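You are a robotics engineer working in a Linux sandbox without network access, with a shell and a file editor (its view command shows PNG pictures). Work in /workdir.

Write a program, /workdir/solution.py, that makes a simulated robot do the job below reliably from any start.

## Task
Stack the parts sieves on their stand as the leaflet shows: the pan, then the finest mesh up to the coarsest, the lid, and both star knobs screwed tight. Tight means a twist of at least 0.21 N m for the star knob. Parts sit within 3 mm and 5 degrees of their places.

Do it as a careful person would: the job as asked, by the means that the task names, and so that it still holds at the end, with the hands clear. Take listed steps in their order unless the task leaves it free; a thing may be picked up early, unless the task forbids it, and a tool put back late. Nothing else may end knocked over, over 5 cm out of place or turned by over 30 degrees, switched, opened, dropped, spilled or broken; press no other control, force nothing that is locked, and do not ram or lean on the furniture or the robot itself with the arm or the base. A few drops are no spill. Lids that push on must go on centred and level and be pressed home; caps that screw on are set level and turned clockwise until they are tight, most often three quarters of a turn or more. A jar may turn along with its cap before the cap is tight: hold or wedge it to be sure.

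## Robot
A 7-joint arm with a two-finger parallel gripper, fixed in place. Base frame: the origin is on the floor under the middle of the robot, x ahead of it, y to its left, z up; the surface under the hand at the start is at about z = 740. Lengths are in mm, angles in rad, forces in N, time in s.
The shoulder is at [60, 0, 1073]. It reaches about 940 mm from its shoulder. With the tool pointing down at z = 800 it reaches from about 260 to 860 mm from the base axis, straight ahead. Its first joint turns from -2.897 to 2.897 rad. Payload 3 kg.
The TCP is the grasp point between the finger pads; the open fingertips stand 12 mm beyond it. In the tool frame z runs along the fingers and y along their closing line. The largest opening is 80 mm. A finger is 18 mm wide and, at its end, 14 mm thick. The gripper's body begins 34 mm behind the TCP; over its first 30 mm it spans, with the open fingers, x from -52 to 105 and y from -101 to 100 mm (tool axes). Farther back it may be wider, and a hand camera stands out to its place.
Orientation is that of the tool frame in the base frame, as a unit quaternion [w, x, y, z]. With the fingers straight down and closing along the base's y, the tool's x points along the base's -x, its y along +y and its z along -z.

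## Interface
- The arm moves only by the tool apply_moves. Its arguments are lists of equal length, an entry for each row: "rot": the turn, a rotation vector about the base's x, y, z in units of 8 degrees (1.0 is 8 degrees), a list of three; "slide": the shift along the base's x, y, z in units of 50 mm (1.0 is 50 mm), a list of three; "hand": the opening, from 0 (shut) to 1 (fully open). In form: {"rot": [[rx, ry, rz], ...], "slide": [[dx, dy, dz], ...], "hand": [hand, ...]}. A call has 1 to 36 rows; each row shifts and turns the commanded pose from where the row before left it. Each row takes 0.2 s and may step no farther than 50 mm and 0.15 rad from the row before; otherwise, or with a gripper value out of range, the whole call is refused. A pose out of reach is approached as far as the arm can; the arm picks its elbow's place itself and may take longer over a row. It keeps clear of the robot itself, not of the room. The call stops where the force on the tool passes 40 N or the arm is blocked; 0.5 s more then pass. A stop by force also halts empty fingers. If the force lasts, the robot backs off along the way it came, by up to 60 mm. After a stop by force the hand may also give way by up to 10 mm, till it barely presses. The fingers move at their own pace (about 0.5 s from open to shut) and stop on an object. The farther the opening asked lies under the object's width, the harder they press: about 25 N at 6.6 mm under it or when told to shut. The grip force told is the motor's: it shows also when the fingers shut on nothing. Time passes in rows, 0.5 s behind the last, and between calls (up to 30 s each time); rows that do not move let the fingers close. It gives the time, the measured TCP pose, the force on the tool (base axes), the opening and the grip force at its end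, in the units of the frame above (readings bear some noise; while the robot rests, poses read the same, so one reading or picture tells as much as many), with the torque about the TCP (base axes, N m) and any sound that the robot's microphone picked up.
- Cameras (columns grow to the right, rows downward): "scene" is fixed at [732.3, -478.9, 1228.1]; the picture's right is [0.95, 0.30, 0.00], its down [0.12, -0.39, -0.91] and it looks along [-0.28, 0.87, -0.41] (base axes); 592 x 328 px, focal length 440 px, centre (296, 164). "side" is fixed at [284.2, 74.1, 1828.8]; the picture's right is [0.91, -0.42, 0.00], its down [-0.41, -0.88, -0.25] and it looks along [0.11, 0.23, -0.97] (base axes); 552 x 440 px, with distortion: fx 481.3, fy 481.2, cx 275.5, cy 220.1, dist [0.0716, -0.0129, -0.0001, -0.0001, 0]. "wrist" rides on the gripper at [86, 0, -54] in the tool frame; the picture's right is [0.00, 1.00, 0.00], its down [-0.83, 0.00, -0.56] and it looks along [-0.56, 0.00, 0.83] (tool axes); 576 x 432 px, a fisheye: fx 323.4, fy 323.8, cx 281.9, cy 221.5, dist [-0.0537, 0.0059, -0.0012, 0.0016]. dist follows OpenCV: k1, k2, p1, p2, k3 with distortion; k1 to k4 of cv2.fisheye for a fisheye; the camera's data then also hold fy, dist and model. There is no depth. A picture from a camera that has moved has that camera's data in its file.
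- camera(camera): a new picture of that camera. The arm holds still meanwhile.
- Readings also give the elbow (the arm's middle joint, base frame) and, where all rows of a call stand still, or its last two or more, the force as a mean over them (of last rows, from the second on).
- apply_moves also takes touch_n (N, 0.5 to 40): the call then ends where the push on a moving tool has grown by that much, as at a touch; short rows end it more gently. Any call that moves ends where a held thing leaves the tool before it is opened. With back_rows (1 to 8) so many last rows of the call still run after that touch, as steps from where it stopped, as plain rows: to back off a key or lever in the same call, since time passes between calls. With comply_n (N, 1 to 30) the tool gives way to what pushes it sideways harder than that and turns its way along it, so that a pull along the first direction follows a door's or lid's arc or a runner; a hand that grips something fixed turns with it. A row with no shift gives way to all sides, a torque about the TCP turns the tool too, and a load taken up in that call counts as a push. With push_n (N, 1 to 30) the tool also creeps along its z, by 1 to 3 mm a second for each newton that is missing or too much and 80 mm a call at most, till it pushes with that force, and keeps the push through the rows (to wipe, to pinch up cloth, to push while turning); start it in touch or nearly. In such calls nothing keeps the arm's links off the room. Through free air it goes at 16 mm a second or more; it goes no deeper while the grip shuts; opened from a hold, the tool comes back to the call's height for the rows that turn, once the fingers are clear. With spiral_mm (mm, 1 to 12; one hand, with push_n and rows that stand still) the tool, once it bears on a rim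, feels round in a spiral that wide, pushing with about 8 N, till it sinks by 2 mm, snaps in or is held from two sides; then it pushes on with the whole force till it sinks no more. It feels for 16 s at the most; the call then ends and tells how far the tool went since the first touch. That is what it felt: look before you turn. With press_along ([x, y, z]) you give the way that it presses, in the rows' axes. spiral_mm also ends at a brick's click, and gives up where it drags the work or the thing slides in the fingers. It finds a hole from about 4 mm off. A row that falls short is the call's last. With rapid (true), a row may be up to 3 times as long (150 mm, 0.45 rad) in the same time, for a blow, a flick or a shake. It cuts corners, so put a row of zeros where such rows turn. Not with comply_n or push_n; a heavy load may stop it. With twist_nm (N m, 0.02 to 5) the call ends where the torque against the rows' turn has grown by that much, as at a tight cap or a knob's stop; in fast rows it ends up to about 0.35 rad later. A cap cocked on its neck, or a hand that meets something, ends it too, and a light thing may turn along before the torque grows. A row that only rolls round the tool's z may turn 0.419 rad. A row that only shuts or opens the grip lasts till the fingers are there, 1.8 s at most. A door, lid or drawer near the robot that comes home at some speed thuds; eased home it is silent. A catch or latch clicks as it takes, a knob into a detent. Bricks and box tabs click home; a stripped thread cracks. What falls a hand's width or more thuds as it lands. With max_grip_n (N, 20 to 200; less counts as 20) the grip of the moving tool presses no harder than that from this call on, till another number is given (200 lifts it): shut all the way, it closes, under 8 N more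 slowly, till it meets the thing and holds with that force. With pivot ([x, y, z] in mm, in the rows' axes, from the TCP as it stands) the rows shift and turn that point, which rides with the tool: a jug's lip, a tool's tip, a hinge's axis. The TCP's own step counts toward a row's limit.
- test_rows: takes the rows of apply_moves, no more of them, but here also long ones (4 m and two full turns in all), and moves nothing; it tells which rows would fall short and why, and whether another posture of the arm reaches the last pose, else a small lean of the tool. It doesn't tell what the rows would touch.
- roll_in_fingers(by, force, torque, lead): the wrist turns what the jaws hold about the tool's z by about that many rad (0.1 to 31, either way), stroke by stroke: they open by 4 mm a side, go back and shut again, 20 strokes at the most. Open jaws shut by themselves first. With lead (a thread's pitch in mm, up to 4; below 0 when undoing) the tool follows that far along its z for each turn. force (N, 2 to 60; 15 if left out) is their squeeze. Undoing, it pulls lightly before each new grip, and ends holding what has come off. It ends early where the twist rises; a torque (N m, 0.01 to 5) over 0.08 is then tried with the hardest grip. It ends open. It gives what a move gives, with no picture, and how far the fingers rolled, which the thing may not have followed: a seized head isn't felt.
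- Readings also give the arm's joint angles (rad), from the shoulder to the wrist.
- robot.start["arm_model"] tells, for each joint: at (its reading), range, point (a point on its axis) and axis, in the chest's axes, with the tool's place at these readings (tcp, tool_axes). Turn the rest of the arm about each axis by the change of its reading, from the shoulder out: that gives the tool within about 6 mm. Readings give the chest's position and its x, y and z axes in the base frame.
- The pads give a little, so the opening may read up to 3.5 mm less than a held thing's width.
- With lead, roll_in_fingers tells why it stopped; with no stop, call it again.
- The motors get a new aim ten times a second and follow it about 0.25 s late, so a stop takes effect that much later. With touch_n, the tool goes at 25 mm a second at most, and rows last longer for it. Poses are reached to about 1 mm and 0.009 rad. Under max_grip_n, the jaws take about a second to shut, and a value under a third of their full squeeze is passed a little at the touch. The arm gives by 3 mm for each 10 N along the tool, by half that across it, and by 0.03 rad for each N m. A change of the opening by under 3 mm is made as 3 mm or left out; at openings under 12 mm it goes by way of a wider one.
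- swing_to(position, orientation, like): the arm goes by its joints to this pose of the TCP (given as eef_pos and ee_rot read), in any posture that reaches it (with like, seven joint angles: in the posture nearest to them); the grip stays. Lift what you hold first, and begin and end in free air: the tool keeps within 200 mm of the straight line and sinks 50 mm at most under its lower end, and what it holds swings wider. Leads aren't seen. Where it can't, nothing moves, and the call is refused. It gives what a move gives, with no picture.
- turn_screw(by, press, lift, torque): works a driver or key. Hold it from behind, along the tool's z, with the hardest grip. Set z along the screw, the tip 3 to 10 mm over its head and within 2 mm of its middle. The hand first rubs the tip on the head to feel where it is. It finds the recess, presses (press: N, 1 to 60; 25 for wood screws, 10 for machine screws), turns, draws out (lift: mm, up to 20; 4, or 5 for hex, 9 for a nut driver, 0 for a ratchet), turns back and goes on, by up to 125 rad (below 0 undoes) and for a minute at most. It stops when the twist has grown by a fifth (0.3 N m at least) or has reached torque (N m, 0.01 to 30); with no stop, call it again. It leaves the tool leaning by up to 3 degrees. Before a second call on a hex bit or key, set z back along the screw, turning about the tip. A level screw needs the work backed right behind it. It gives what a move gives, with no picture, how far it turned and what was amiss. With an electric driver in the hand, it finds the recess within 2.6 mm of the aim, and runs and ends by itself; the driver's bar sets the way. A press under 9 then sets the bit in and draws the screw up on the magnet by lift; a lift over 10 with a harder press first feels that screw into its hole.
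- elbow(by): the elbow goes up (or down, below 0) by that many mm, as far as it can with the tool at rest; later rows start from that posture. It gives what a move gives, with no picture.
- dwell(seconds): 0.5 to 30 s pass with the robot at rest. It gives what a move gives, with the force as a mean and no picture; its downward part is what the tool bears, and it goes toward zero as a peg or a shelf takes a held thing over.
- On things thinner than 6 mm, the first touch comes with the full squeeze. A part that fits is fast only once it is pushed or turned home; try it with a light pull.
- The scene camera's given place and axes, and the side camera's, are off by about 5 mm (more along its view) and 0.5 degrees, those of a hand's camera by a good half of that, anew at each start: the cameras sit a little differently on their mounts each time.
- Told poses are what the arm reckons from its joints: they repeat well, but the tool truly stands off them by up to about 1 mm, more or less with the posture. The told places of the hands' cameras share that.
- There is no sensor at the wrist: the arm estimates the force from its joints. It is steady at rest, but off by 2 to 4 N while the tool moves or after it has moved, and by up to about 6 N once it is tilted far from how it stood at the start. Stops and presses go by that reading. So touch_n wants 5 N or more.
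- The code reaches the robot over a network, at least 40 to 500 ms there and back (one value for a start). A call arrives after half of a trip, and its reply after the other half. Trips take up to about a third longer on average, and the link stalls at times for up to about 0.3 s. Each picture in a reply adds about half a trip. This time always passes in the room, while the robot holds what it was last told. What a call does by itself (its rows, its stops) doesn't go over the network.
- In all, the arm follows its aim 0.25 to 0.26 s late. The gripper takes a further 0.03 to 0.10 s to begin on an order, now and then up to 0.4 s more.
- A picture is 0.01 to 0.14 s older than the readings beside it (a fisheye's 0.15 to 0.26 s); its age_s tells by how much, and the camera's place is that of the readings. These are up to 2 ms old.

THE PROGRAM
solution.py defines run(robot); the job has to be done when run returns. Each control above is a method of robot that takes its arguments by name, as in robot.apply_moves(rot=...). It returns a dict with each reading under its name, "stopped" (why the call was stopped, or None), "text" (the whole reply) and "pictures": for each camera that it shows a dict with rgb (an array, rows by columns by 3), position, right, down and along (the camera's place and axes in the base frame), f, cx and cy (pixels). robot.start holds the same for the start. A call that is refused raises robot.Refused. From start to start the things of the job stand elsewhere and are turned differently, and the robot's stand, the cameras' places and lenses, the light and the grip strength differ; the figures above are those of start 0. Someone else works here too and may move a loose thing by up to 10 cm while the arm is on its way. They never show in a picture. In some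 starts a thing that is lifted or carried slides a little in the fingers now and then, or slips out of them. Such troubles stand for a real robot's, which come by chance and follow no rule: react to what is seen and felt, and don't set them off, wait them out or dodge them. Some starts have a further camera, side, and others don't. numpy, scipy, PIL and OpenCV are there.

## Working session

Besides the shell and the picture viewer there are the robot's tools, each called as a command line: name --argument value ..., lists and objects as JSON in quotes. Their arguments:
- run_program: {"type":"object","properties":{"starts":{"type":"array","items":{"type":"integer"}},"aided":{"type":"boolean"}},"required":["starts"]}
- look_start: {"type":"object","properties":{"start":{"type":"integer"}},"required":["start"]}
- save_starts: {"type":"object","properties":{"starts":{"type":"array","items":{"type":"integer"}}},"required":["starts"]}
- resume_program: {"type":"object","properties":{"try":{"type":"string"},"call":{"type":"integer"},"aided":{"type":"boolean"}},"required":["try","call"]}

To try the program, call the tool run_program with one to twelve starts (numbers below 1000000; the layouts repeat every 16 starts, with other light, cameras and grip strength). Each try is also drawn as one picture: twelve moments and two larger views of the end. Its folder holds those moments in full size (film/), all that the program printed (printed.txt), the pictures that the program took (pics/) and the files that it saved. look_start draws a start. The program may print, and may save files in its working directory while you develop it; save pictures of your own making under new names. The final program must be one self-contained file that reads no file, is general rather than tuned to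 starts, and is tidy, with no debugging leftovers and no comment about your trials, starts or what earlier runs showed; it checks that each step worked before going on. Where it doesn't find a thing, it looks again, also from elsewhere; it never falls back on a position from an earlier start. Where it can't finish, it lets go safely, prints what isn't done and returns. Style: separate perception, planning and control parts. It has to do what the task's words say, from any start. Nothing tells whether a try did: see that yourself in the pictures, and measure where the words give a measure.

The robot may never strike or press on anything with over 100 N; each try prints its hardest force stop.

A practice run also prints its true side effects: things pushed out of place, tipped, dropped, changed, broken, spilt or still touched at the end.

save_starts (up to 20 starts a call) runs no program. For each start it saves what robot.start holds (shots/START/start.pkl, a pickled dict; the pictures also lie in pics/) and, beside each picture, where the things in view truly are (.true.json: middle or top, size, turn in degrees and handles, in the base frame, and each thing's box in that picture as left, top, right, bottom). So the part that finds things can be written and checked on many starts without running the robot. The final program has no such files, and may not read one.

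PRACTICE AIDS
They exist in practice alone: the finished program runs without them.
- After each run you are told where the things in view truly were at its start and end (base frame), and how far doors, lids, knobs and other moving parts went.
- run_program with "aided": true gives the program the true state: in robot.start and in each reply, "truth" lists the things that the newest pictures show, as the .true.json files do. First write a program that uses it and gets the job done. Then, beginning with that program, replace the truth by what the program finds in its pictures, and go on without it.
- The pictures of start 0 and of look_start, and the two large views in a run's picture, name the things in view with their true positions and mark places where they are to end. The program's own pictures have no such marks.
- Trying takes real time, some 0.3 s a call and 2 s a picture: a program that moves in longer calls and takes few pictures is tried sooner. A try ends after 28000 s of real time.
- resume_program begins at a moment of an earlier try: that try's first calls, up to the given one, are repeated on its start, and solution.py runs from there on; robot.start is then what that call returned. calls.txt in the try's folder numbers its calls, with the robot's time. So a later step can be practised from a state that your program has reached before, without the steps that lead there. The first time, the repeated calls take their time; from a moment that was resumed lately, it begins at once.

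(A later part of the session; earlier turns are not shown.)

resume_program --try "029_start12" --call 321 --aided true

```text
start 12: the program ran to its end; ended at 629 s after 39 calls; force stops 0; side effects: none; picture: runs/032_start12/film.png
truly, at the start (base frame, mm): grey catch pan middle [653.0, -256.0, 759.0], turned 0.0 degrees; yellow fine sieve middle [600.0, 375.0, 759.0], turned 19.0 degrees; green medium sieve middle [549.0, -461.0, 759.0], turned -164.0 degrees; red coarse sieve middle [543.0, 105.0, 759.0], turned -176.0 degrees; blue sieve lid middle [743.0, 215.0, 761.0], turned -90.0 degrees; star knob middle [768.0, -246.0, 749.0], turned 127.0 degrees; star knob middle [657.0, -346.0, 749.0], turned 171.0 degrees; sieve stand middle [645.0, -70.0, 825.0], turned -90.0 degrees
truly, at the end (base frame, mm): grey catch pan middle [644.0, -70.0, 773.0], turned 21.0 degrees; yellow fine sieve middle [644.0, -70.0, 805.0], turned 80.0 degrees; green medium sieve middle [645.0, -70.0, 837.0], turned -81.0 degrees; red coarse sieve middle [645.0, -70.0, 869.0], turned -164.0 degrees; blue sieve lid middle [645.0, -70.0, 903.0], turned -90.0 degrees; star knob middle [645.0, 7.0, 917.0], turned 91.0 degrees; star knob middle [645.0, -147.0, 917.0], turned 80.0 degrees; sieve stand middle [645.0, -70.0, 825.0], turned -90.0 degrees; leaflet middle [941.0, -172.0, 873.0], turned -90.0 degrees
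Done. The knobs took 0.00 and 0.00 N m.
```

resume_program --try "029_start2" --call 277 --aided true

```text
start 2: the program ran to its end; ended at 679 s after 100 calls; force stops 0; side effects: none; picture: runs/033_start2/film.png
truly, at the start (base frame, mm): grey catch pan middle [586.0, 81.0, 759.0], turned 138.0 degrees; yellow fine sieve middle [152.0, 616.0, 759.0], turned 10.0 degrees; green medium sieve middle [755.0, 22.0, 759.0], turned -94.0 degrees; red coarse sieve middle [281.0, 436.0, 759.0], turned 30.0 degrees; blue sieve lid middle [407.0, 620.0, 761.0], turned -32.0 degrees; star knob middle [643.0, 177.0, 749.0], turned 30.0 degrees; star knob middle [419.0, 226.0, 749.0], turned -59.0 degrees
truly, at the end (base frame, mm): grey catch pan middle [506.0, 336.0, 773.0], turned -150.0 degrees; yellow fine sieve middle [505.0, 336.0, 805.0], turned 11.0 degrees; green medium sieve middle [505.0, 336.0, 837.0], turned 34.0 degrees; red coarse sieve middle [505.0, 336.0, 869.0], turned 47.0 degrees; blue sieve lid middle [505.0, 336.0, 903.0], turned -45.0 degrees; star knob middle [643.0, 177.0, 749.0], turned 30.0 degrees; star knob middle [493.0, 257.0, 761.0], turned -26.0 degrees; sieve stand middle [506.0, 336.0, 825.0], turned -45.0 degrees; leaflet middle [808.0, 444.0, 873.0], turned -64.0 degrees
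Setback: the first knob is not where it was.
Setback: the first knob is not where it was.
Setback: the first knob is not where it was.
Setback: the first knob is not where it was.
Setback: the first knob is not where it was.
Not done: the first knob is not in its place; the second knob is not in its place.
```

```bash
cd /workdir; ls; wc -l src/*; cat src/a_geometry.py
```

```text
dev
pics
runs
shots
solution.py
src
start0
tmp
  242 src/a_geometry.py
  392 src/b_perception.py
  282 src/c_planning.py
   98 src/d_control.py
  395 src/e_job.py
 1409 total
"""Stack the pan and the sieves on their stand, put the lid on and screw both star knobs tight.

Perception fits models of the parts to the wrist camera's pictures, planning chooses grasps and routes
that keep the hand clear, and control moves the arm. The job at the end checks every step before the next.
Lengths are in mm and angles in rad; poses are 4 x 4 matrices in the base frame.
"""
import itertools
from collections import namedtuple

import cv2
import numpy as np
from numpy import radians
from numpy.linalg import inv, norm
from scipy import ndimage
from scipy.spatial.transform import Rotation

# ======================================================================================================
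# Geometry: poses, and the shapes of the parts and the hand
# ======================================================================================================

TABLE = 740.0
SHOULDER = np.array([60.0, 0.0, 1073.0])
UP = np.array([0.0, 0.0, 1.0])


def frame(position=(0, 0, 0), rotvec=(0, 0, 0)):
    pose = np.eye(4)
    pose[:3, :3] = Rotation.from_rotvec(rotvec).as_matrix()
    pose[:3, 3] = position
    return pose


def upright(position, yaw=0.0):
    return frame(position, yaw * UP)


def place(pose, points):
    return np.asarray(points, float) @ pose[:3, :3].T + pose[:3, 3]


def nudged(pose, shift=(0, 0, 0), rotvec=(0, 0, 0), about=None):
    """The pose turned about a point (its own origin by default) and shifted, both in base axes."""
    about = pose[:3, 3] if about is None else np.asarray(about, float)
    return frame(about + shift, rotvec) @ frame(-about) @ pose


def turn_between(first, second):
    """The rotation vector, in base axes, that takes one pose's axes to the other's."""
    return Rotation.from_matrix(second[:3, :3] @ first[:3, :3].T).as_rotvec()


def swing(start, end):
    """The smallest rotation vector that takes one direction to another."""
    axis = np.cross(start, end)
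    return axis / (norm(axis) + 1e-12) * np.arctan2(norm(axis), np.dot(start, end))


def tilt(pose):
    return np.arccos(np.clip(pose[2, 2], -1, 1))


def heading(vector):
    return np.arctan2(vector[1], vector[0])


def level(angle):
    return np.array([np.cos(angle), np.sin(angle), 0.0])


def wrap(angle, period=2 * np.pi):
    return (angle + period / 2) % period - period / 2


def steps(low, high, spacing, least=2):
    return np.linspace(low, high, max(least, int(np.ceil((high - low) / spacing)) + 1))


class Solid:
    """A cylinder (size: its radius) or a box (size: two half sides) along z, with bores given as (x, radius)."""

    def __init__(self, colour, size, low, high, at=(0, 0), bores=()):
        self.colour, self.low, self.high = colour, low, high
        self.round = np.isscalar(size)
        self.half = np.ones(2) * size
        self.at = np.array(at, float)
        self.bores = [(self.at + (x, 0), radius) for x, radius in bores]

    def hit(self, origin, rays):
        """How far each unit ray runs before it meets the solid; infinite where it misses."""
        def slab(axis, low, high):
            ends = (np.array([[low], [high]]) - origin[axis]) / (rays[:, axis] + 1e-12)
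            return ends.min(0), ends.max(0)

        def tube(centre, radius):
            start, flat = origin[:2] - centre, (rays[:, :2] ** 2).sum(1) + 1e-12
            middle = -rays[:, :2] @ start / flat
            square = middle ** 2 - (start @ start - radius ** 2) / flat
            half = np.where(square > 0, np.sqrt(np.abs(square)), -np.inf)
            return middle - half, middle + half

        spans = [slab(2, self.low, self.high)]
        if self.round:
            spans.append(tube(self.at, self.half[0]))
        else:
            spans += [slab(i, self.at[i] - self.half[i], self.at[i] + self.half[i]) for i in (0, 1)]
        enter, leave = np.max([s[0] for s in spans], 0), np.min([s[1] for s in spans], 0)
        for bore in self.bores:
            first, last = tube(*bore)
            enter = np.where((first < enter) & (enter < last), last, enter)
        return np.where((enter > 0) & (enter < leave), enter, np.inf)

    def distance(self, points):
        """How far the points are from the solid; below zero inside it."""
        x, y, z = np.moveaxis(points - (*self.at, 0), -1, 0)
        if self.round:
            across = np.hypot(x, y) - self.half[0]
        else:
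            across = np.maximum(np.abs(x) - self.half[0], np.abs(y) - self.half[1])
        for centre, radius in self.bores:
            across = np.maximum(across, radius - norm(points[..., :2] - centre, axis=-1))
        return np.maximum(across, np.maximum(self.low - z, z - self.high))

    def corners(self):
        return self.at + self.half * np.array([(1, 1), (-1, 1), (-1, -1), (1, -1)])

    def section(self, spacing):
        """Points round the cross-section, with their tangents, as rows of x, y, dx, dy."""
        rows = []
        for centre, radius in self.bores + [(self.at, self.half[0])] * self.round:
            angle = steps(0, 2 * np.pi, spacing / radius, least=9)[1:]
            cos, sin = np.cos(angle), np.sin(angle)
            rows.append(np.c_[centre + radius * np.c_[cos, sin], -sin, cos])
        if not self.round:
            for start, end in zip(self.corners(), np.roll(self.corners(), 1, 0)):
                along = (end - start) / norm(end - start)
                marks = steps(0, norm(end - start), spacing, least=3)[1:-1, None]
                rows.append(np.c_[start + marks * along, np.ones_like(marks) * along])
        return np.vstack(rows)

    def edges(self, eye, spacing):
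        """Points on the edges that the solid may show to an eye, and the edges' directions there."""
        ring = self.section(spacing)
        if self.round:
            to_eye = eye[:2] - self.at
            graze = np.arccos(self.half[0] / max(norm(to_eye), self.half[0]))
            posts = [self.at + self.half[0] * level(heading(to_eye) + side)[:2] for side in (graze, -graze)]
        else:
            posts = self.corners()
        rows = [np.c_[ring[:, :2], np.full(len(ring), z), ring[:, 2:], np.zeros(len(ring))]
                for z in (self.low, self.high)]
        rows += [(*post, z, *UP) for post in posts for z in steps(self.low, self.high, spacing, least=3)[1:-1]]
        return np.hsplit(np.vstack(rows), 2)

    def surface(self, spacing):
        """Points spread over the solid's surface."""
        ring = self.section(spacing)[:, :2]
        ring = ring if self.round else np.vstack([ring, self.corners()])
        points = [np.c_[ring, np.full(len(ring), z)] for z in steps(self.low, self.high, spacing)]
        marks = [steps(middle - half, middle + half, spacing)[1:-1] for middle, half in zip(self.at, self.half)]
        faces = np.array(list(itertools.product(*marks, (self.low, self.high)))).reshape(-1, 3)
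        return np.vstack(points + [faces[self.distance(faces) <= 1e-6]])


Body = namedtuple('Body', 'shape pose')


def is_round(shape):
    return all(solid.round and not solid.at.any() for solid in shape)


def extent(shape):
    """The radius of a ball round the origin that holds the shape."""
    return max((np.hypot(norm(s.at) + norm(s.half), max(s.high, -s.low)) for s in shape), default=0)


# Each part's origin is the middle of its foot, and z is up when it sits as it should.
RING_RADIUS, RING_HEIGHT, SPIGOT = 56.0, 39.0, 7.0
ROD_OFFSET, ROD_HEIGHT = 77.0, 169.5
PAN_SEAT = 13.7
THREAD_PITCH = 1.25
THREAD_START, THREAD_END = 1.2, 8.3  # how far below the rod's tip a knob's foot is, set on it and almost on the lid


def ring_shape(colour):
    return (Solid(colour, RING_RADIUS, 7.5, 38.2, bores=[(0, 51.8)]),
            Solid(colour, 51.0, 0, SPIGOT),
            Solid('mesh', 52.0, SPIGOT, SPIGOT + 4))


LID = (Solid('blue', 51.0, 0, SPIGOT),
       Solid('blue', RING_RADIUS, 7.5, 10.0),
       Solid('blue', (92.0, 11.8), 10.0, 18.3, bores=[(ROD_OFFSET, 4.5), (-ROD_OFFSET, 4.5)]),
       Solid('blue', 10.8, 18.3, 39.0),
       Solid('blue', 12.3, 39.0, 42.0))
KNOB = (Solid('yellow', 7.7, 0, 1.0, bores=[(0, 4.2)]),
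        Solid('brass', 7.7, 1.0, 6.2),
        Solid('yellow', 7.7, 6.2, 17.9, bores=[(0, 4.6)]),
        Solid('dark', 12.6, 6.2, 17.8, bores=[(0, 7.7)]),
        *(Solid('dark', 4.0, 6.2, 17.8, at=10.8 * level(lobe)[:2]) for lobe in np.arange(6) * np.pi / 3))
STAND = (Solid('dark', (99.1, 69.2), 0, 11.5),
         Solid('dark', 57.6, 11.5, 20.0, bores=[(0, 52.9)]),
         *(Solid('mirror', 3.7, 11.5, ROD_HEIGHT - 13, at=(x, 0)) for x in (ROD_OFFSET, -ROD_OFFSET)),
         *(Solid('pale', 3.7, ROD_HEIGHT - 13, ROD_HEIGHT - 1, at=(x, 0)) for x in (ROD_OFFSET, -ROD_OFFSET)))
HEAP = (Solid(None, 100.0, 0, ROD_HEIGHT + 45),)  # the room that a part fallen on the stand may take up
LEAFLET = (Solid('print', (210.0, 1.5), 0, 298.0),)
LEAFLET_LEAN = frame(rotvec=(radians(-28), 0, 0))

# A thing's shape; the colour, radius and height of the patch that gives it away;
# the turns to try on it; and its width where the fingers take it.
Kind = namedtuple('Kind', 'shape colour radius height yaws width')
HALF_TURN = radians([0, 30, 60, 90, 120, 150])
RINGS = {'pan': 'pale', 'fine sieve': 'yellow', 'medium sieve': 'green', 'coarse sieve': 'red'}
KNOBS = ('first knob', 'second knob')
PARTS = (*RINGS, 'lid', *KNOBS)
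KINDS = {'stand': Kind(STAND, 'dark', 90, 12, HALF_TURN, None),
         'lid': Kind(LID, 'blue', 60, 15, HALF_TURN, 22.0),
         **{name: Kind(ring_shape(colour), colour, RING_RADIUS, 25, [0], 4.0) for name, colour in RINGS.items()},
         **{name: Kind(KNOB, 'yellow', 8, 14, radians([0, 20, 40]), 28.0) for name in KNOBS}}

Area = namedtuple('Area', 'pose half')  # a level rectangle: its middle and its two half sides


def covers(area, point):
    return (np.abs(place(inv(area.pose), point)[:2]) < area.half).all()


def walls_round(table):
    """Walls that may stand close to both ends of the table and behind it."""
    sides = [(side * (table.half + 1025)) for side in np.array([(1, 0), (-1, 0), (0, 1)])]
    return Body([Solid(None, 1000 * np.ones(2), 0, 1500, at=side) for side in sides], table.pose)


def hand_shape(gap):
    """The hand in the tool frame, with its fingers that far apart."""
    fingers = [solid for side in (1, -1) for solid in (
        Solid(None, (9.5, 7.0), -12, 12, at=(0, side * (gap / 2 + 7))),
        Solid(None, (11.0, 9.0), -22, -8, at=(0, side * (gap / 2 + 14))),
        Solid(None, (12.0, 11.0), -34, -18, at=(0, side * (gap / 2 + 19))))]
    return (*fingers,
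            Solid(None, (33.0, 101.0), -100, -34),
            Solid(None, (78.5, 20.0), -100, -46, at=(26.5, 0)),
            Solid(None, 58.0, -290, -100))
```

```bash
cd /workdir; cat src/b_perception.py
```

```text
# ======================================================================================================
# Perception: colours, edges, model fits and the search for parts
# ======================================================================================================

TABLE_RGB = np.array([1.42, 1.0, 0.73])
SHADES = {'red': [(0.69, 0.14), (0.58, 0.20)],  # shares of red and blue, in white light
          'green': [(0.25, 0.26)],
          'yellow': [(0.54, 0.07), (0.49, 0.13)],
          'blue': [(0.19, 0.51), (0.25, 0.43)],
          'orange': [(0.63, 0.10)],
          'table': [(0.45, 0.23)],
          'pale': [(0.345, 0.325)]}
LAYER = {name: 3 + index for index, name in enumerate([*SHADES, 'dark', 'print', 'mesh', 'mirror', 'background'])}
VIVID = [LAYER[colour] for colour in ('red', 'green', 'yellow', 'blue')]
HIDDEN = -1

# How far a fit may move a thing: along the base's x, y, z, then about its own x, y, z.
RESTING = np.array([50, 50, 0, 0, 0, 0.5])
FREE = np.array([30, 30, 30, 0.4, 0.4, 0.4])
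STEADY = np.array([2, 2, 1, 0.05, 0.05, 0.05])
IN_HAND = np.array([8, 8, 8, 0.15, 0.15, 0.15])
MOUNT = np.array([4, 4, 4, 0.008, 0.008, 0.008])

# How far from the model each round of a fit looks for edges.
WIDE, NEAR, FINE = (24, 12, 6, 3, 1), (8, 4, 2, 1), (2, 1, 1)

# The support that a fit needs to be worth a closer look, and to be acted on.
LIKELY, SURE = 0.4, 0.55

Edges = namedtuple('Edges', 'view points normals targets found coloured')
Fit = namedtuple('Fit', 'pose support count')
Spot = namedtuple('Spot', 'score place')


def colour_layers(rgb):
    """The picture balanced on the table's colour, followed by how much each pixel belongs to each colour."""
    rgb = rgb.astype(np.float32) + 3
    red, blue = np.log(rgb[..., 0] / rgb[..., 1]), np.log(rgb[..., 2] / rgb[..., 1])
    brown = (np.abs(red - 0.35) < 0.2) & (np.abs(blue + 0.32) < 0.22)
    rgb *= TABLE_RGB / np.median(rgb[brown], 0) if brown.mean() > 0.02 else 1 / np.median(rgb)
    smooth = cv2.GaussianBlur(rgb, (0, 0), 0.8)
    shares = smooth / smooth.sum(2, keepdims=True)
    likeness = np.dstack([sum(np.exp(-((shares - (r, 1 - r - b, b)) ** 2).sum(2) / 0.005) for r, b in shades)
                          for shades in SHADES.values()])
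    members = likeness / (likeness.sum(2, keepdims=True) + 1e-3)
    grey, paleness = members[..., -1], np.clip(0.4 + np.log(smooth[..., 1]), 0, 1)
    greys = grey * paleness, grey * (1 - paleness), grey * paleness
    return np.dstack([rgb, members[..., :-1], *greys, np.zeros_like(rgb)]).astype(np.float32)


class View:
    """A picture of the wrist camera, with the camera's pose and the hand that hides part of it."""

    def __init__(self, picture, hand, mount):
        self.layers = colour_layers(picture['rgb'])
        self.size = np.array(picture['rgb'].shape[1::-1])
        self.focal = np.array([picture['f'], picture['fy']])
        self.centre = np.array([picture['cx'], picture['cy']])
        self.bend = np.array([*picture['dist'][::-1], 1.0])
        self.pose = hand.pose @ mount
        self.hand = hand
        self.image_circle = cv2.erode(np.uint8(picture['rgb'].max(2) > 0) | self.middle(), np.ones((9, 9)))

    def middle(self):
        return cv2.circle(np.zeros(self.size[::-1], np.uint8), np.int32(self.centre), int(self.size[0] / 2), 1, -1)

    @property
    def eye(self):
        return self.pose[:3, 3]

    def project(self, points):
        local = (points - self.eye) @ self.pose[:3, :3]
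        across = np.hypot(local[..., 0], local[..., 1]) + 1e-9
        angle = np.minimum(np.arctan2(across, local[..., 2]), 1.5)
        scale = angle * np.polyval(self.bend, angle ** 2) / across
        return self.centre + self.focal * local[..., :2] * scale[..., None]

    def rays(self, pixels):
        flat = (pixels - self.centre) / self.focal
        bent = angle = norm(flat, axis=-1, keepdims=True) + 1e-9
        for _ in range(6):
            angle = bent / np.polyval(self.bend, angle ** 2)
        return np.concatenate([flat / bent * np.sin(angle), np.cos(angle)], -1) @ self.pose[:3, :3].T

    def shows(self, pixels):
        column, row = np.moveaxis(np.clip(pixels, 0, self.size - 1).astype(int), -1, 0)
        return ((pixels > 4) & (pixels < self.size - 5)).all(-1) & (self.image_circle[row, column] > 0)

    def sample(self, pixels):
        pixels = np.clip(pixels, 0, self.size - 1.001)
        column, row = np.moveaxis(pixels.astype(int), -1, 0)
        right, down = np.moveaxis(np.float32(pixels % 1), -1, 0)[..., None]
        upper = self.layers[row, column] * (1 - right) + self.layers[row, column + 1] * right
        lower = self.layers[row + 1, column] * (1 - right) + self.layers[row + 1, column + 1] * right
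        return upper * (1 - down) + lower * down

    def colour_at(self, points, colour, known):
        """How much of a colour shows at each point, and whether neither the hand nor a known thing accounts for it."""
        stride = 4
        grid = np.stack(np.meshgrid(*(np.arange(stride / 2, size, stride) for size in self.size)), -1)
        depth, layer = cast([self.hand, *known], self.eye, self.rays(grid.reshape(-1, 2)))
        depth = ndimage.minimum_filter(np.where(np.isin(layer, (LAYER[colour], LAYER['print'])), 0, depth).reshape(grid.shape[:2]), 3)
        pixels = self.project(points)
        column, row = np.clip(pixels.round(), 0, self.size - 1).astype(int).T
        clear = self.shows(pixels) & (depth[row // stride, column // stride] > norm(points - self.eye, axis=1))
        return self.layers[row, column, LAYER[colour]], clear


def cast(bodies, eye, rays):
    """The distance and the colour layer of what each ray meets first."""
    depth, layer = np.full(len(rays), np.inf), np.full(len(rays), LAYER['background'])
    for shape, pose in bodies:
        origin, local = place(inv(pose), eye), rays @ pose[:3, :3]
        if not (norm(np.cross(local, origin), axis=1) < extent(shape)).any():
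            continue
        brass = LAYER['dark' if pose[2, 2] < -0.85 else 'yellow']  # the hub of an upturned knob mirrors its star
        for solid in shape:
            length = solid.hit(origin, local)
            nearer = length < depth
            depth[nearer], layer[nearer] = length[nearer], brass if solid.colour == 'brass' else LAYER.get(solid.colour, HIDDEN)
    return depth, layer


def visible_edges(view, group, others):
    """Points on the edges that a group of bodies shows: with their directions and the colours on either side."""
    points, tangents = [], []
    for shape, pose in group:
        eye = place(inv(pose), view.eye)
        for solid in (solid for solid in shape if solid.colour != 'mesh'):
            spacing = 6 * norm(eye - (*solid.at, solid.high)) / view.focal[0]
            local, directions = solid.edges(eye, spacing)
            points.append(place(pose, local))
            tangents.append(directions @ pose[:3, :3].T)
    points, tangents = np.vstack(points), np.vstack(tangents)
    distance = norm(points - view.eye, axis=1)
    rays = (points - view.eye) / distance[:, None]
    sideways = np.cross(tangents, rays)
    keep = view.shows(view.project(points)) & (norm(sideways, axis=1) > 0.25)
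    points, tangents, distance, rays, sideways = (a[keep] for a in (points, tangents, distance, rays, sideways))
    offset = 1.2 / view.focal[0]
    sideways *= offset / norm(sideways, axis=1, keepdims=True)
    depth, layer = cast([*group, *others, view.hand], view.eye, np.vstack([rays - sideways, rays, rays + sideways]))
    depth, (before, _, after) = np.minimum(depth, 1e4).reshape(3, -1), layer.reshape(3, -1)
    creased = np.abs(depth[0] + depth[2] - 2 * distance) > offset * distance
    keep = (depth[1] > distance - 1) & (before != HIDDEN) & (after != HIDDEN) & (creased | (before != after))
    return points[keep], tangents[keep], sideways[keep], before[keep], after[keep]


def match_edges(view, group, others, reach):
    """Looks across each edge of the model, at most `reach` mm to either side, for that edge in the picture."""
    points, tangents, sideways, before, after = visible_edges(view, group, others)
    pixels = view.project(points)
    normals = (view.project(points + 0.1 * tangents) - pixels)[:, ::-1] * (1, -1)
    normals *= (np.sign(((view.project(points + sideways) - pixels) * normals).sum(1)) / norm(normals, axis=1))[:, None]
    limit = np.clip(reach * view.focal[0] / norm(points - view.eye, axis=1), 2, 60)[:, None]
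    offsets = np.arange(-limit.max(initial=0) - 4, limit.max(initial=0) + 4, 0.5)
    profile = view.sample(pixels[:, None] + normals[:, None] * offsets[:, None])
    row = np.arange(len(points))

    rgb = profile[..., :3]
    contrast = norm(ndimage.gaussian_filter1d(rgb ** 2, 1.6, axis=1, order=1), axis=2) / rgb.mean((1, 2))[:, None]
    change = 7.5 * ndimage.gaussian_filter1d(profile[row, :, after] - profile[row, :, before], 3.0, axis=1, order=1)
    coloured = (before != after) & (before != LAYER['mirror']) & (after != LAYER['mirror'])
    gate = np.where(coloured[:, None], np.clip(change, 0, 0.6) / 0.6, float(reach <= 3))
    score = gate * np.sqrt(contrast) * (np.abs(offsets) <= limit) * (1 - 0.3 * (offsets / limit) ** 2)
    best = np.clip(score.argmax(1), 3, len(offsets) - 4)
    found = (gate[row, best] > 0.3) & (contrast[row, best] > 0.03)

    best += contrast[row[:, None], best[:, None] + np.arange(-2, 3)].argmax(1) - 2
    left, peak, right = (contrast[row, best + shift] for shift in (-1, 0, 1))
    found &= coloured | (peak >= np.maximum(left, right))
    shift = offsets[best] + 0.25 * np.clip((right - left) / np.maximum(2 * peak - left - right, 1e-6), -1, 1)
    for layer, side in ((before, -1), (after, 1)):
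        beside = np.clip(best[:, None] + side * np.arange(2, 8), 0, len(offsets) - 1)
        found &= ~np.isin(layer, VIVID) | (profile[row[:, None], beside, layer[:, None]].max(1) > 0.3)
    return Edges(view, points, normals, pixels + normals * shift[:, None], found, coloured)


def misfit(edges, points):
    """By how many pixels these points miss the edges found for them."""
    return ((edges.view.project(points) - edges.targets) * edges.normals).sum(1)


def agreement(edges, points):
    """For each colour edge, whether it was found where these points put it."""
    allowed = np.maximum(1.5, edges.view.focal[0] / norm(points - edges.view.eye, axis=1))
    return (edges.found & (np.abs(misfit(edges, points)) < allowed))[edges.coloured]


def fit(group, views, freedom, others=(), reaches=NEAR, mount_freedom=np.zeros(6)):
    """Moves a group of bodies as one until its edges lie on those in the views; may adjust the cameras too.

    Gives the first body's pose, the share of the colour edges that are where they should be, and their number.
    """
    freedom = np.r_[freedom, mount_freedom]
    freedom[5] *= not all(is_round(body.shape) for body in group)
    pose, moved = group[0].pose, np.zeros(12)
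    relative = [Body(shape, inv(pose) @ own) for shape, own in group]
    for reach in reaches:
        placed, start = [Body(shape, pose @ own) for shape, own in relative], pose
        matches = [match_edges(view, placed, others, reach) for view in views]
        total = sum(edges.found.sum() for edges in matches)
        for softness in (0.5, 0.3, 0.2):
            stiffness, pull = np.eye(12), -moved
            for edges in matches:
                view, points = edges.view, place(pose @ inv(start), edges.points)
                errors = misfit(edges, points)
                slope = np.stack([misfit(edges, points + 0.01 * axis) - errors for axis in np.eye(3)], 1) / 0.01
                camera = [-part @ view.pose[:3, :3] for part in (slope, np.cross(points - view.eye, slope))]
                rows = np.hstack([slope, np.cross(points - pose[:3, 3], slope) @ pose[:3, :3], *camera]) * freedom
                scale = np.maximum(softness * reach * norm(slope, axis=1), 0.6)
                weights = edges.found / (1 + (errors / scale) ** 2) * 4 / np.sqrt(1 + total / 10)
                stiffness, pull = stiffness + (rows.T * weights) @ rows, pull - (rows.T * weights) @ errors
            step = np.linalg.solve(stiffness, pull)
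            moved = moved + step
            shift, turn, camera_shift, camera_turn = np.split(step * freedom, 4)
            pose = frame(shift) @ pose @ frame(rotvec=turn)
            for view in views:
                view.pose = view.pose @ frame(camera_shift, camera_turn)
    agreed = np.concatenate([agreement(edges, place(pose @ inv(start), edges.points)) for edges in matches])
    return Fit(pose, agreed.sum() / (len(agreed) + 15), len(agreed))


def colour_map(views, colour, area, cell, known=()):
    """A grid of places over an area, and how much of a colour the views show there that nothing known explains."""
    marks = np.meshgrid(*(np.arange(-half, half, cell) for half in area.half), [0])
    grid = place(area.pose, np.stack(marks, -1)[:, :, 0])
    amounts, clear = np.stack([view.colour_at(grid.reshape(-1, 3), colour, known) for view in views], 1)
    return grid, ((amounts * clear).sum(0) / (clear.sum(0) + 0.2)).reshape(grid.shape[:2])


def search_top(views):
    """The table's top: a rectangle round the largest patch of its colour, with its y axis away from the robot."""
    grid, share = colour_map(views, 'table', Area(upright(TABLE * UP), (1400, 1400)), 8)
    patches = ndimage.label(ndimage.binary_opening(share > 0.5, iterations=2))[0]
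    largest = patches == np.bincount(patches[patches > 0], minlength=1).argmax()
    middle, sides, angle = cv2.minAreaRect(np.float32(grid[largest][:, :2]))
    options = [Area(upright((*middle, TABLE), radians(angle + 90 * turns)), np.roll(sides, turns) / 2) for turns in range(4)]
    return max(options, key=lambda area: area.pose[:2, 1] @ (middle - SHOULDER[:2]))


def likely_spots(kind, views, known, area, rises):
    """Places that far above an area where the views show a patch like the thing's. The likeliest come first."""
    off_centre = norm(np.mgrid[-7:8, -7:8], axis=0) / 4
    inside, around = off_centre < 1.1, np.abs(off_centre - 1.5) < 0.25
    spots = []
    for rise in rises:
        grid, share = colour_map(views, kind.colour, Area(nudged(area.pose, rise * UP), area.half), kind.radius / 4, known)
        score = ndimage.gaussian_filter(cv2.filter2D(share, -1, inside / inside.sum() - around / around.sum()), 0.8)
        peaks = (score == ndimage.maximum_filter(score, 7)) & (score > 0.04)
        spots += map(Spot, score[peaks], grid[peaks])
    return sorted((spot for spot in spots if norm(spot.place - SHOULDER) < 1020), key=lambda spot: -spot.score)


def best_of(fits):
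    return max(fits, key=lambda found: found.support, default=Fit(None, 0, 0))


def track(group, views, freedom, others):
    """Fits a group that should be about where it was."""
    return best_of(fit(group, views, freedom, others, reaches) for reaches in (NEAR, WIDE))


def reaches_for(kind):
    return WIDE if extent(kind.shape) > 2 * WIDE[0] else NEAR


def search_table(kind, views, known, table):
    """Looks for a thing that stands upright on the table."""
    return best_of(fit([Body(kind.shape, upright(spot.place - kind.height * UP, yaw))], views, RESTING, known, reaches_for(kind))
                   for spot in likely_spots(kind, views, known, table, [kind.height])[:4] for yaw in kind.yaws)


def search_tumbled(kind, near, views, known):
    """Looks for a thing that lies any way up near a place: at that height, or where the views agree best.

    The parts look much the same from above and below; in doubt they count as lying the right way up.
    """
    def ranked(poses, reaches):
        fits = [fit([Body(kind.shape, pose)], views, FREE, known, reaches) for pose in poses]
        fits = [found for found in fits
                if norm(place(found.pose, kind.height * UP) - near) < 80 + size and found.pose[2, 3] > TABLE - 8]
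        return sorted(fits, key=lambda found: -found.support - 0.02 * found.pose[2, 2])

    size, area = extent(kind.shape), Area(frame(near), (80, 80))
    middles = [spot.place for rises in ([0], steps(max(-40, TABLE + 5 - near[2]), 40, size / 4))
               for spot in likely_spots(kind, views, known, area, rises)[:1]]
    tilts = [(0, 0, 0), (np.pi, 0, 0)]
    tilts += [angle * level(side) for angle in radians([30, 60, 90, 135]) for side in radians(np.arange(0, 360, 45))]
    poses = [frame(middle, rotvec) @ upright(-kind.height * UP, yaw)
             for middle in middles for rotvec in tilts for yaw in kind.yaws[::2]]
    for keep, reaches in ((10, reaches_for(kind)[:-1]), (3, NEAR)):
        poses = [found.pose for found in ranked(poses, reaches)[:keep]]
    flip = frame(max(solid.high for solid in kind.shape) * UP, (np.pi, 0, 0))
    return best_of(ranked(poses + [pose @ flip for pose in poses], NEAR)[:1])


def search_leaflet(stand, views, known):
    """Looks for the leaflet, which leans away from the robot somewhere behind the stand."""
    feet = [stand @ frame((aside, behind, 0)) for aside in (-120, -40, 40, 120) for behind in (150, 230)]
    found = best_of(fit([Body((), foot), Body(LEAFLET, foot @ LEAFLET_LEAN)], views, RESTING * 2, known, (60, 40, *WIDE))
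                    for foot in feet)
    return found._replace(pose=found.pose @ LEAFLET_LEAN)


class World:
    """What is known of the things on the table. The stand's y axis points away from the robot."""

    def __init__(self):
        self.table = None
        self.poses = {}
        self.stacked = []
        self.first_places = []

    def body(self, name):
        return Body(LEAFLET if name == 'leaflet' else KINDS[name].shape, self.poses[name])

    def bodies(self, *without):
        return [self.body(name) for name in self.poses if name not in without]

    def obstacles(self, *without):
        return self.bodies(*without) + ([walls_round(self.table)] if self.table else [])

    def loose(self):
        return [name for name in PARTS if name not in self.stacked]

    def forget(self, name):
        self.poses.pop(name, None)
        self.stacked = [other for other in self.stacked if other != name]

    def order_knobs(self):
        """Lets the farther knob go first, as the forearm may have to pass over the rods to get to it."""
        poses = [self.poses.pop(name) for name in KNOBS if name in self.poses]
        self.poses.update(zip(KNOBS, sorted(poses, key=lambda pose: -norm(pose[:3, 3] - SHOULDER))))

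    def move_stand(self, pose):
        """Notes the stand's pose. What is stacked on it goes along."""
        if pose[:3, 1] @ (pose[:3, 3] - SHOULDER) < 0:
            pose = pose @ frame(rotvec=np.pi * UP)
        for name in self.stacked:
            self.poses[name] = pose @ inv(self.poses['stand']) @ self.poses[name]
        self.poses['stand'] = pose

    def see_stand(self, views):
        """Updates the stand from the views. Tells whether they agree with where it is then thought to be."""
        stack, others = [self.body(name) for name in ('stand', *self.stacked)], self.bodies('stand', *self.stacked)
        found = fit(stack, views, STEADY * (RESTING > 0), others)
        if found.count < 30:
            return True
        if found.support < 0.65:
            shifts = [(0, 0, 0)] + [distance * level(side) for distance in (45, 90) for side in radians(np.arange(0, 360, 45))]
            moved = best_of(fit([Body(shape, nudged(pose, shift)) for shape, pose in stack], views, RESTING, others, (40, *WIDE))
                            for shift in shifts)
            found = moved if moved.support > max(SURE, found.support + 0.1) else found
        note('stand', found)
        if found.support > LIKELY:
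            self.move_stand(found.pose)
        return found.support > LIKELY

    def see_part(self, name, views, needed=SURE, freedom=STEADY):
        """Updates a part from views that show it at its last place or on the table, and tells whether they do."""
        known, found = self.bodies(name), Fit(None, 0, 0)
        if name in self.poses:
            standing = np.allclose(self.poses[name][2], (*UP, TABLE))
            found = track([self.body(name)], views, RESTING if standing else freedom, known)
        if found.support < needed:
            found = search_table(KINDS[name], views, known, self.table)
        note('see', name, found)
        if found.support > needed:
            self.poses[name] = found.pose
        return found.support > needed

    def see_tumbled(self, name, spot, views):
        """Looks for a lost part near a place, and tells whether the views show it."""
        kind, known = KINDS[name], self.bodies(name)
        standing = search_table(kind, views, known, Area(upright((*spot[:2], TABLE)), (80, 80)))
        tumbled = search_tumbled(kind, spot, views, known)
        note('tumbled', name, spot, len(views), standing, tumbled)
        found = standing if standing.support > tumbled.support - 0.05 else tumbled
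        if found.support > SURE and covers(self.table, found.pose[:3, 3]):
            self.poses[name] = found.pose
        return name in self.poses

    def spots_for(self, name, views):
        """Where a lost part may lie: on the table, on another part or on the stand. The likeliest places come first."""
        kind, known = KINDS[name], self.bodies(name)
        places = [(self.table, 0), (Area(self.poses['stand'], (130, 110)), steps(30, 175, 30))]
        places += [(Area(self.poses[other], (130, 130)), 35) for other in self.loose() if other in self.poses.keys() - KNOBS]
        spots = [spot for area, rises in places for spot in likely_spots(kind, views, known, area, np.r_[rises] + kind.height)]
        return sorted(spots, key=lambda spot: -spot.score)
```

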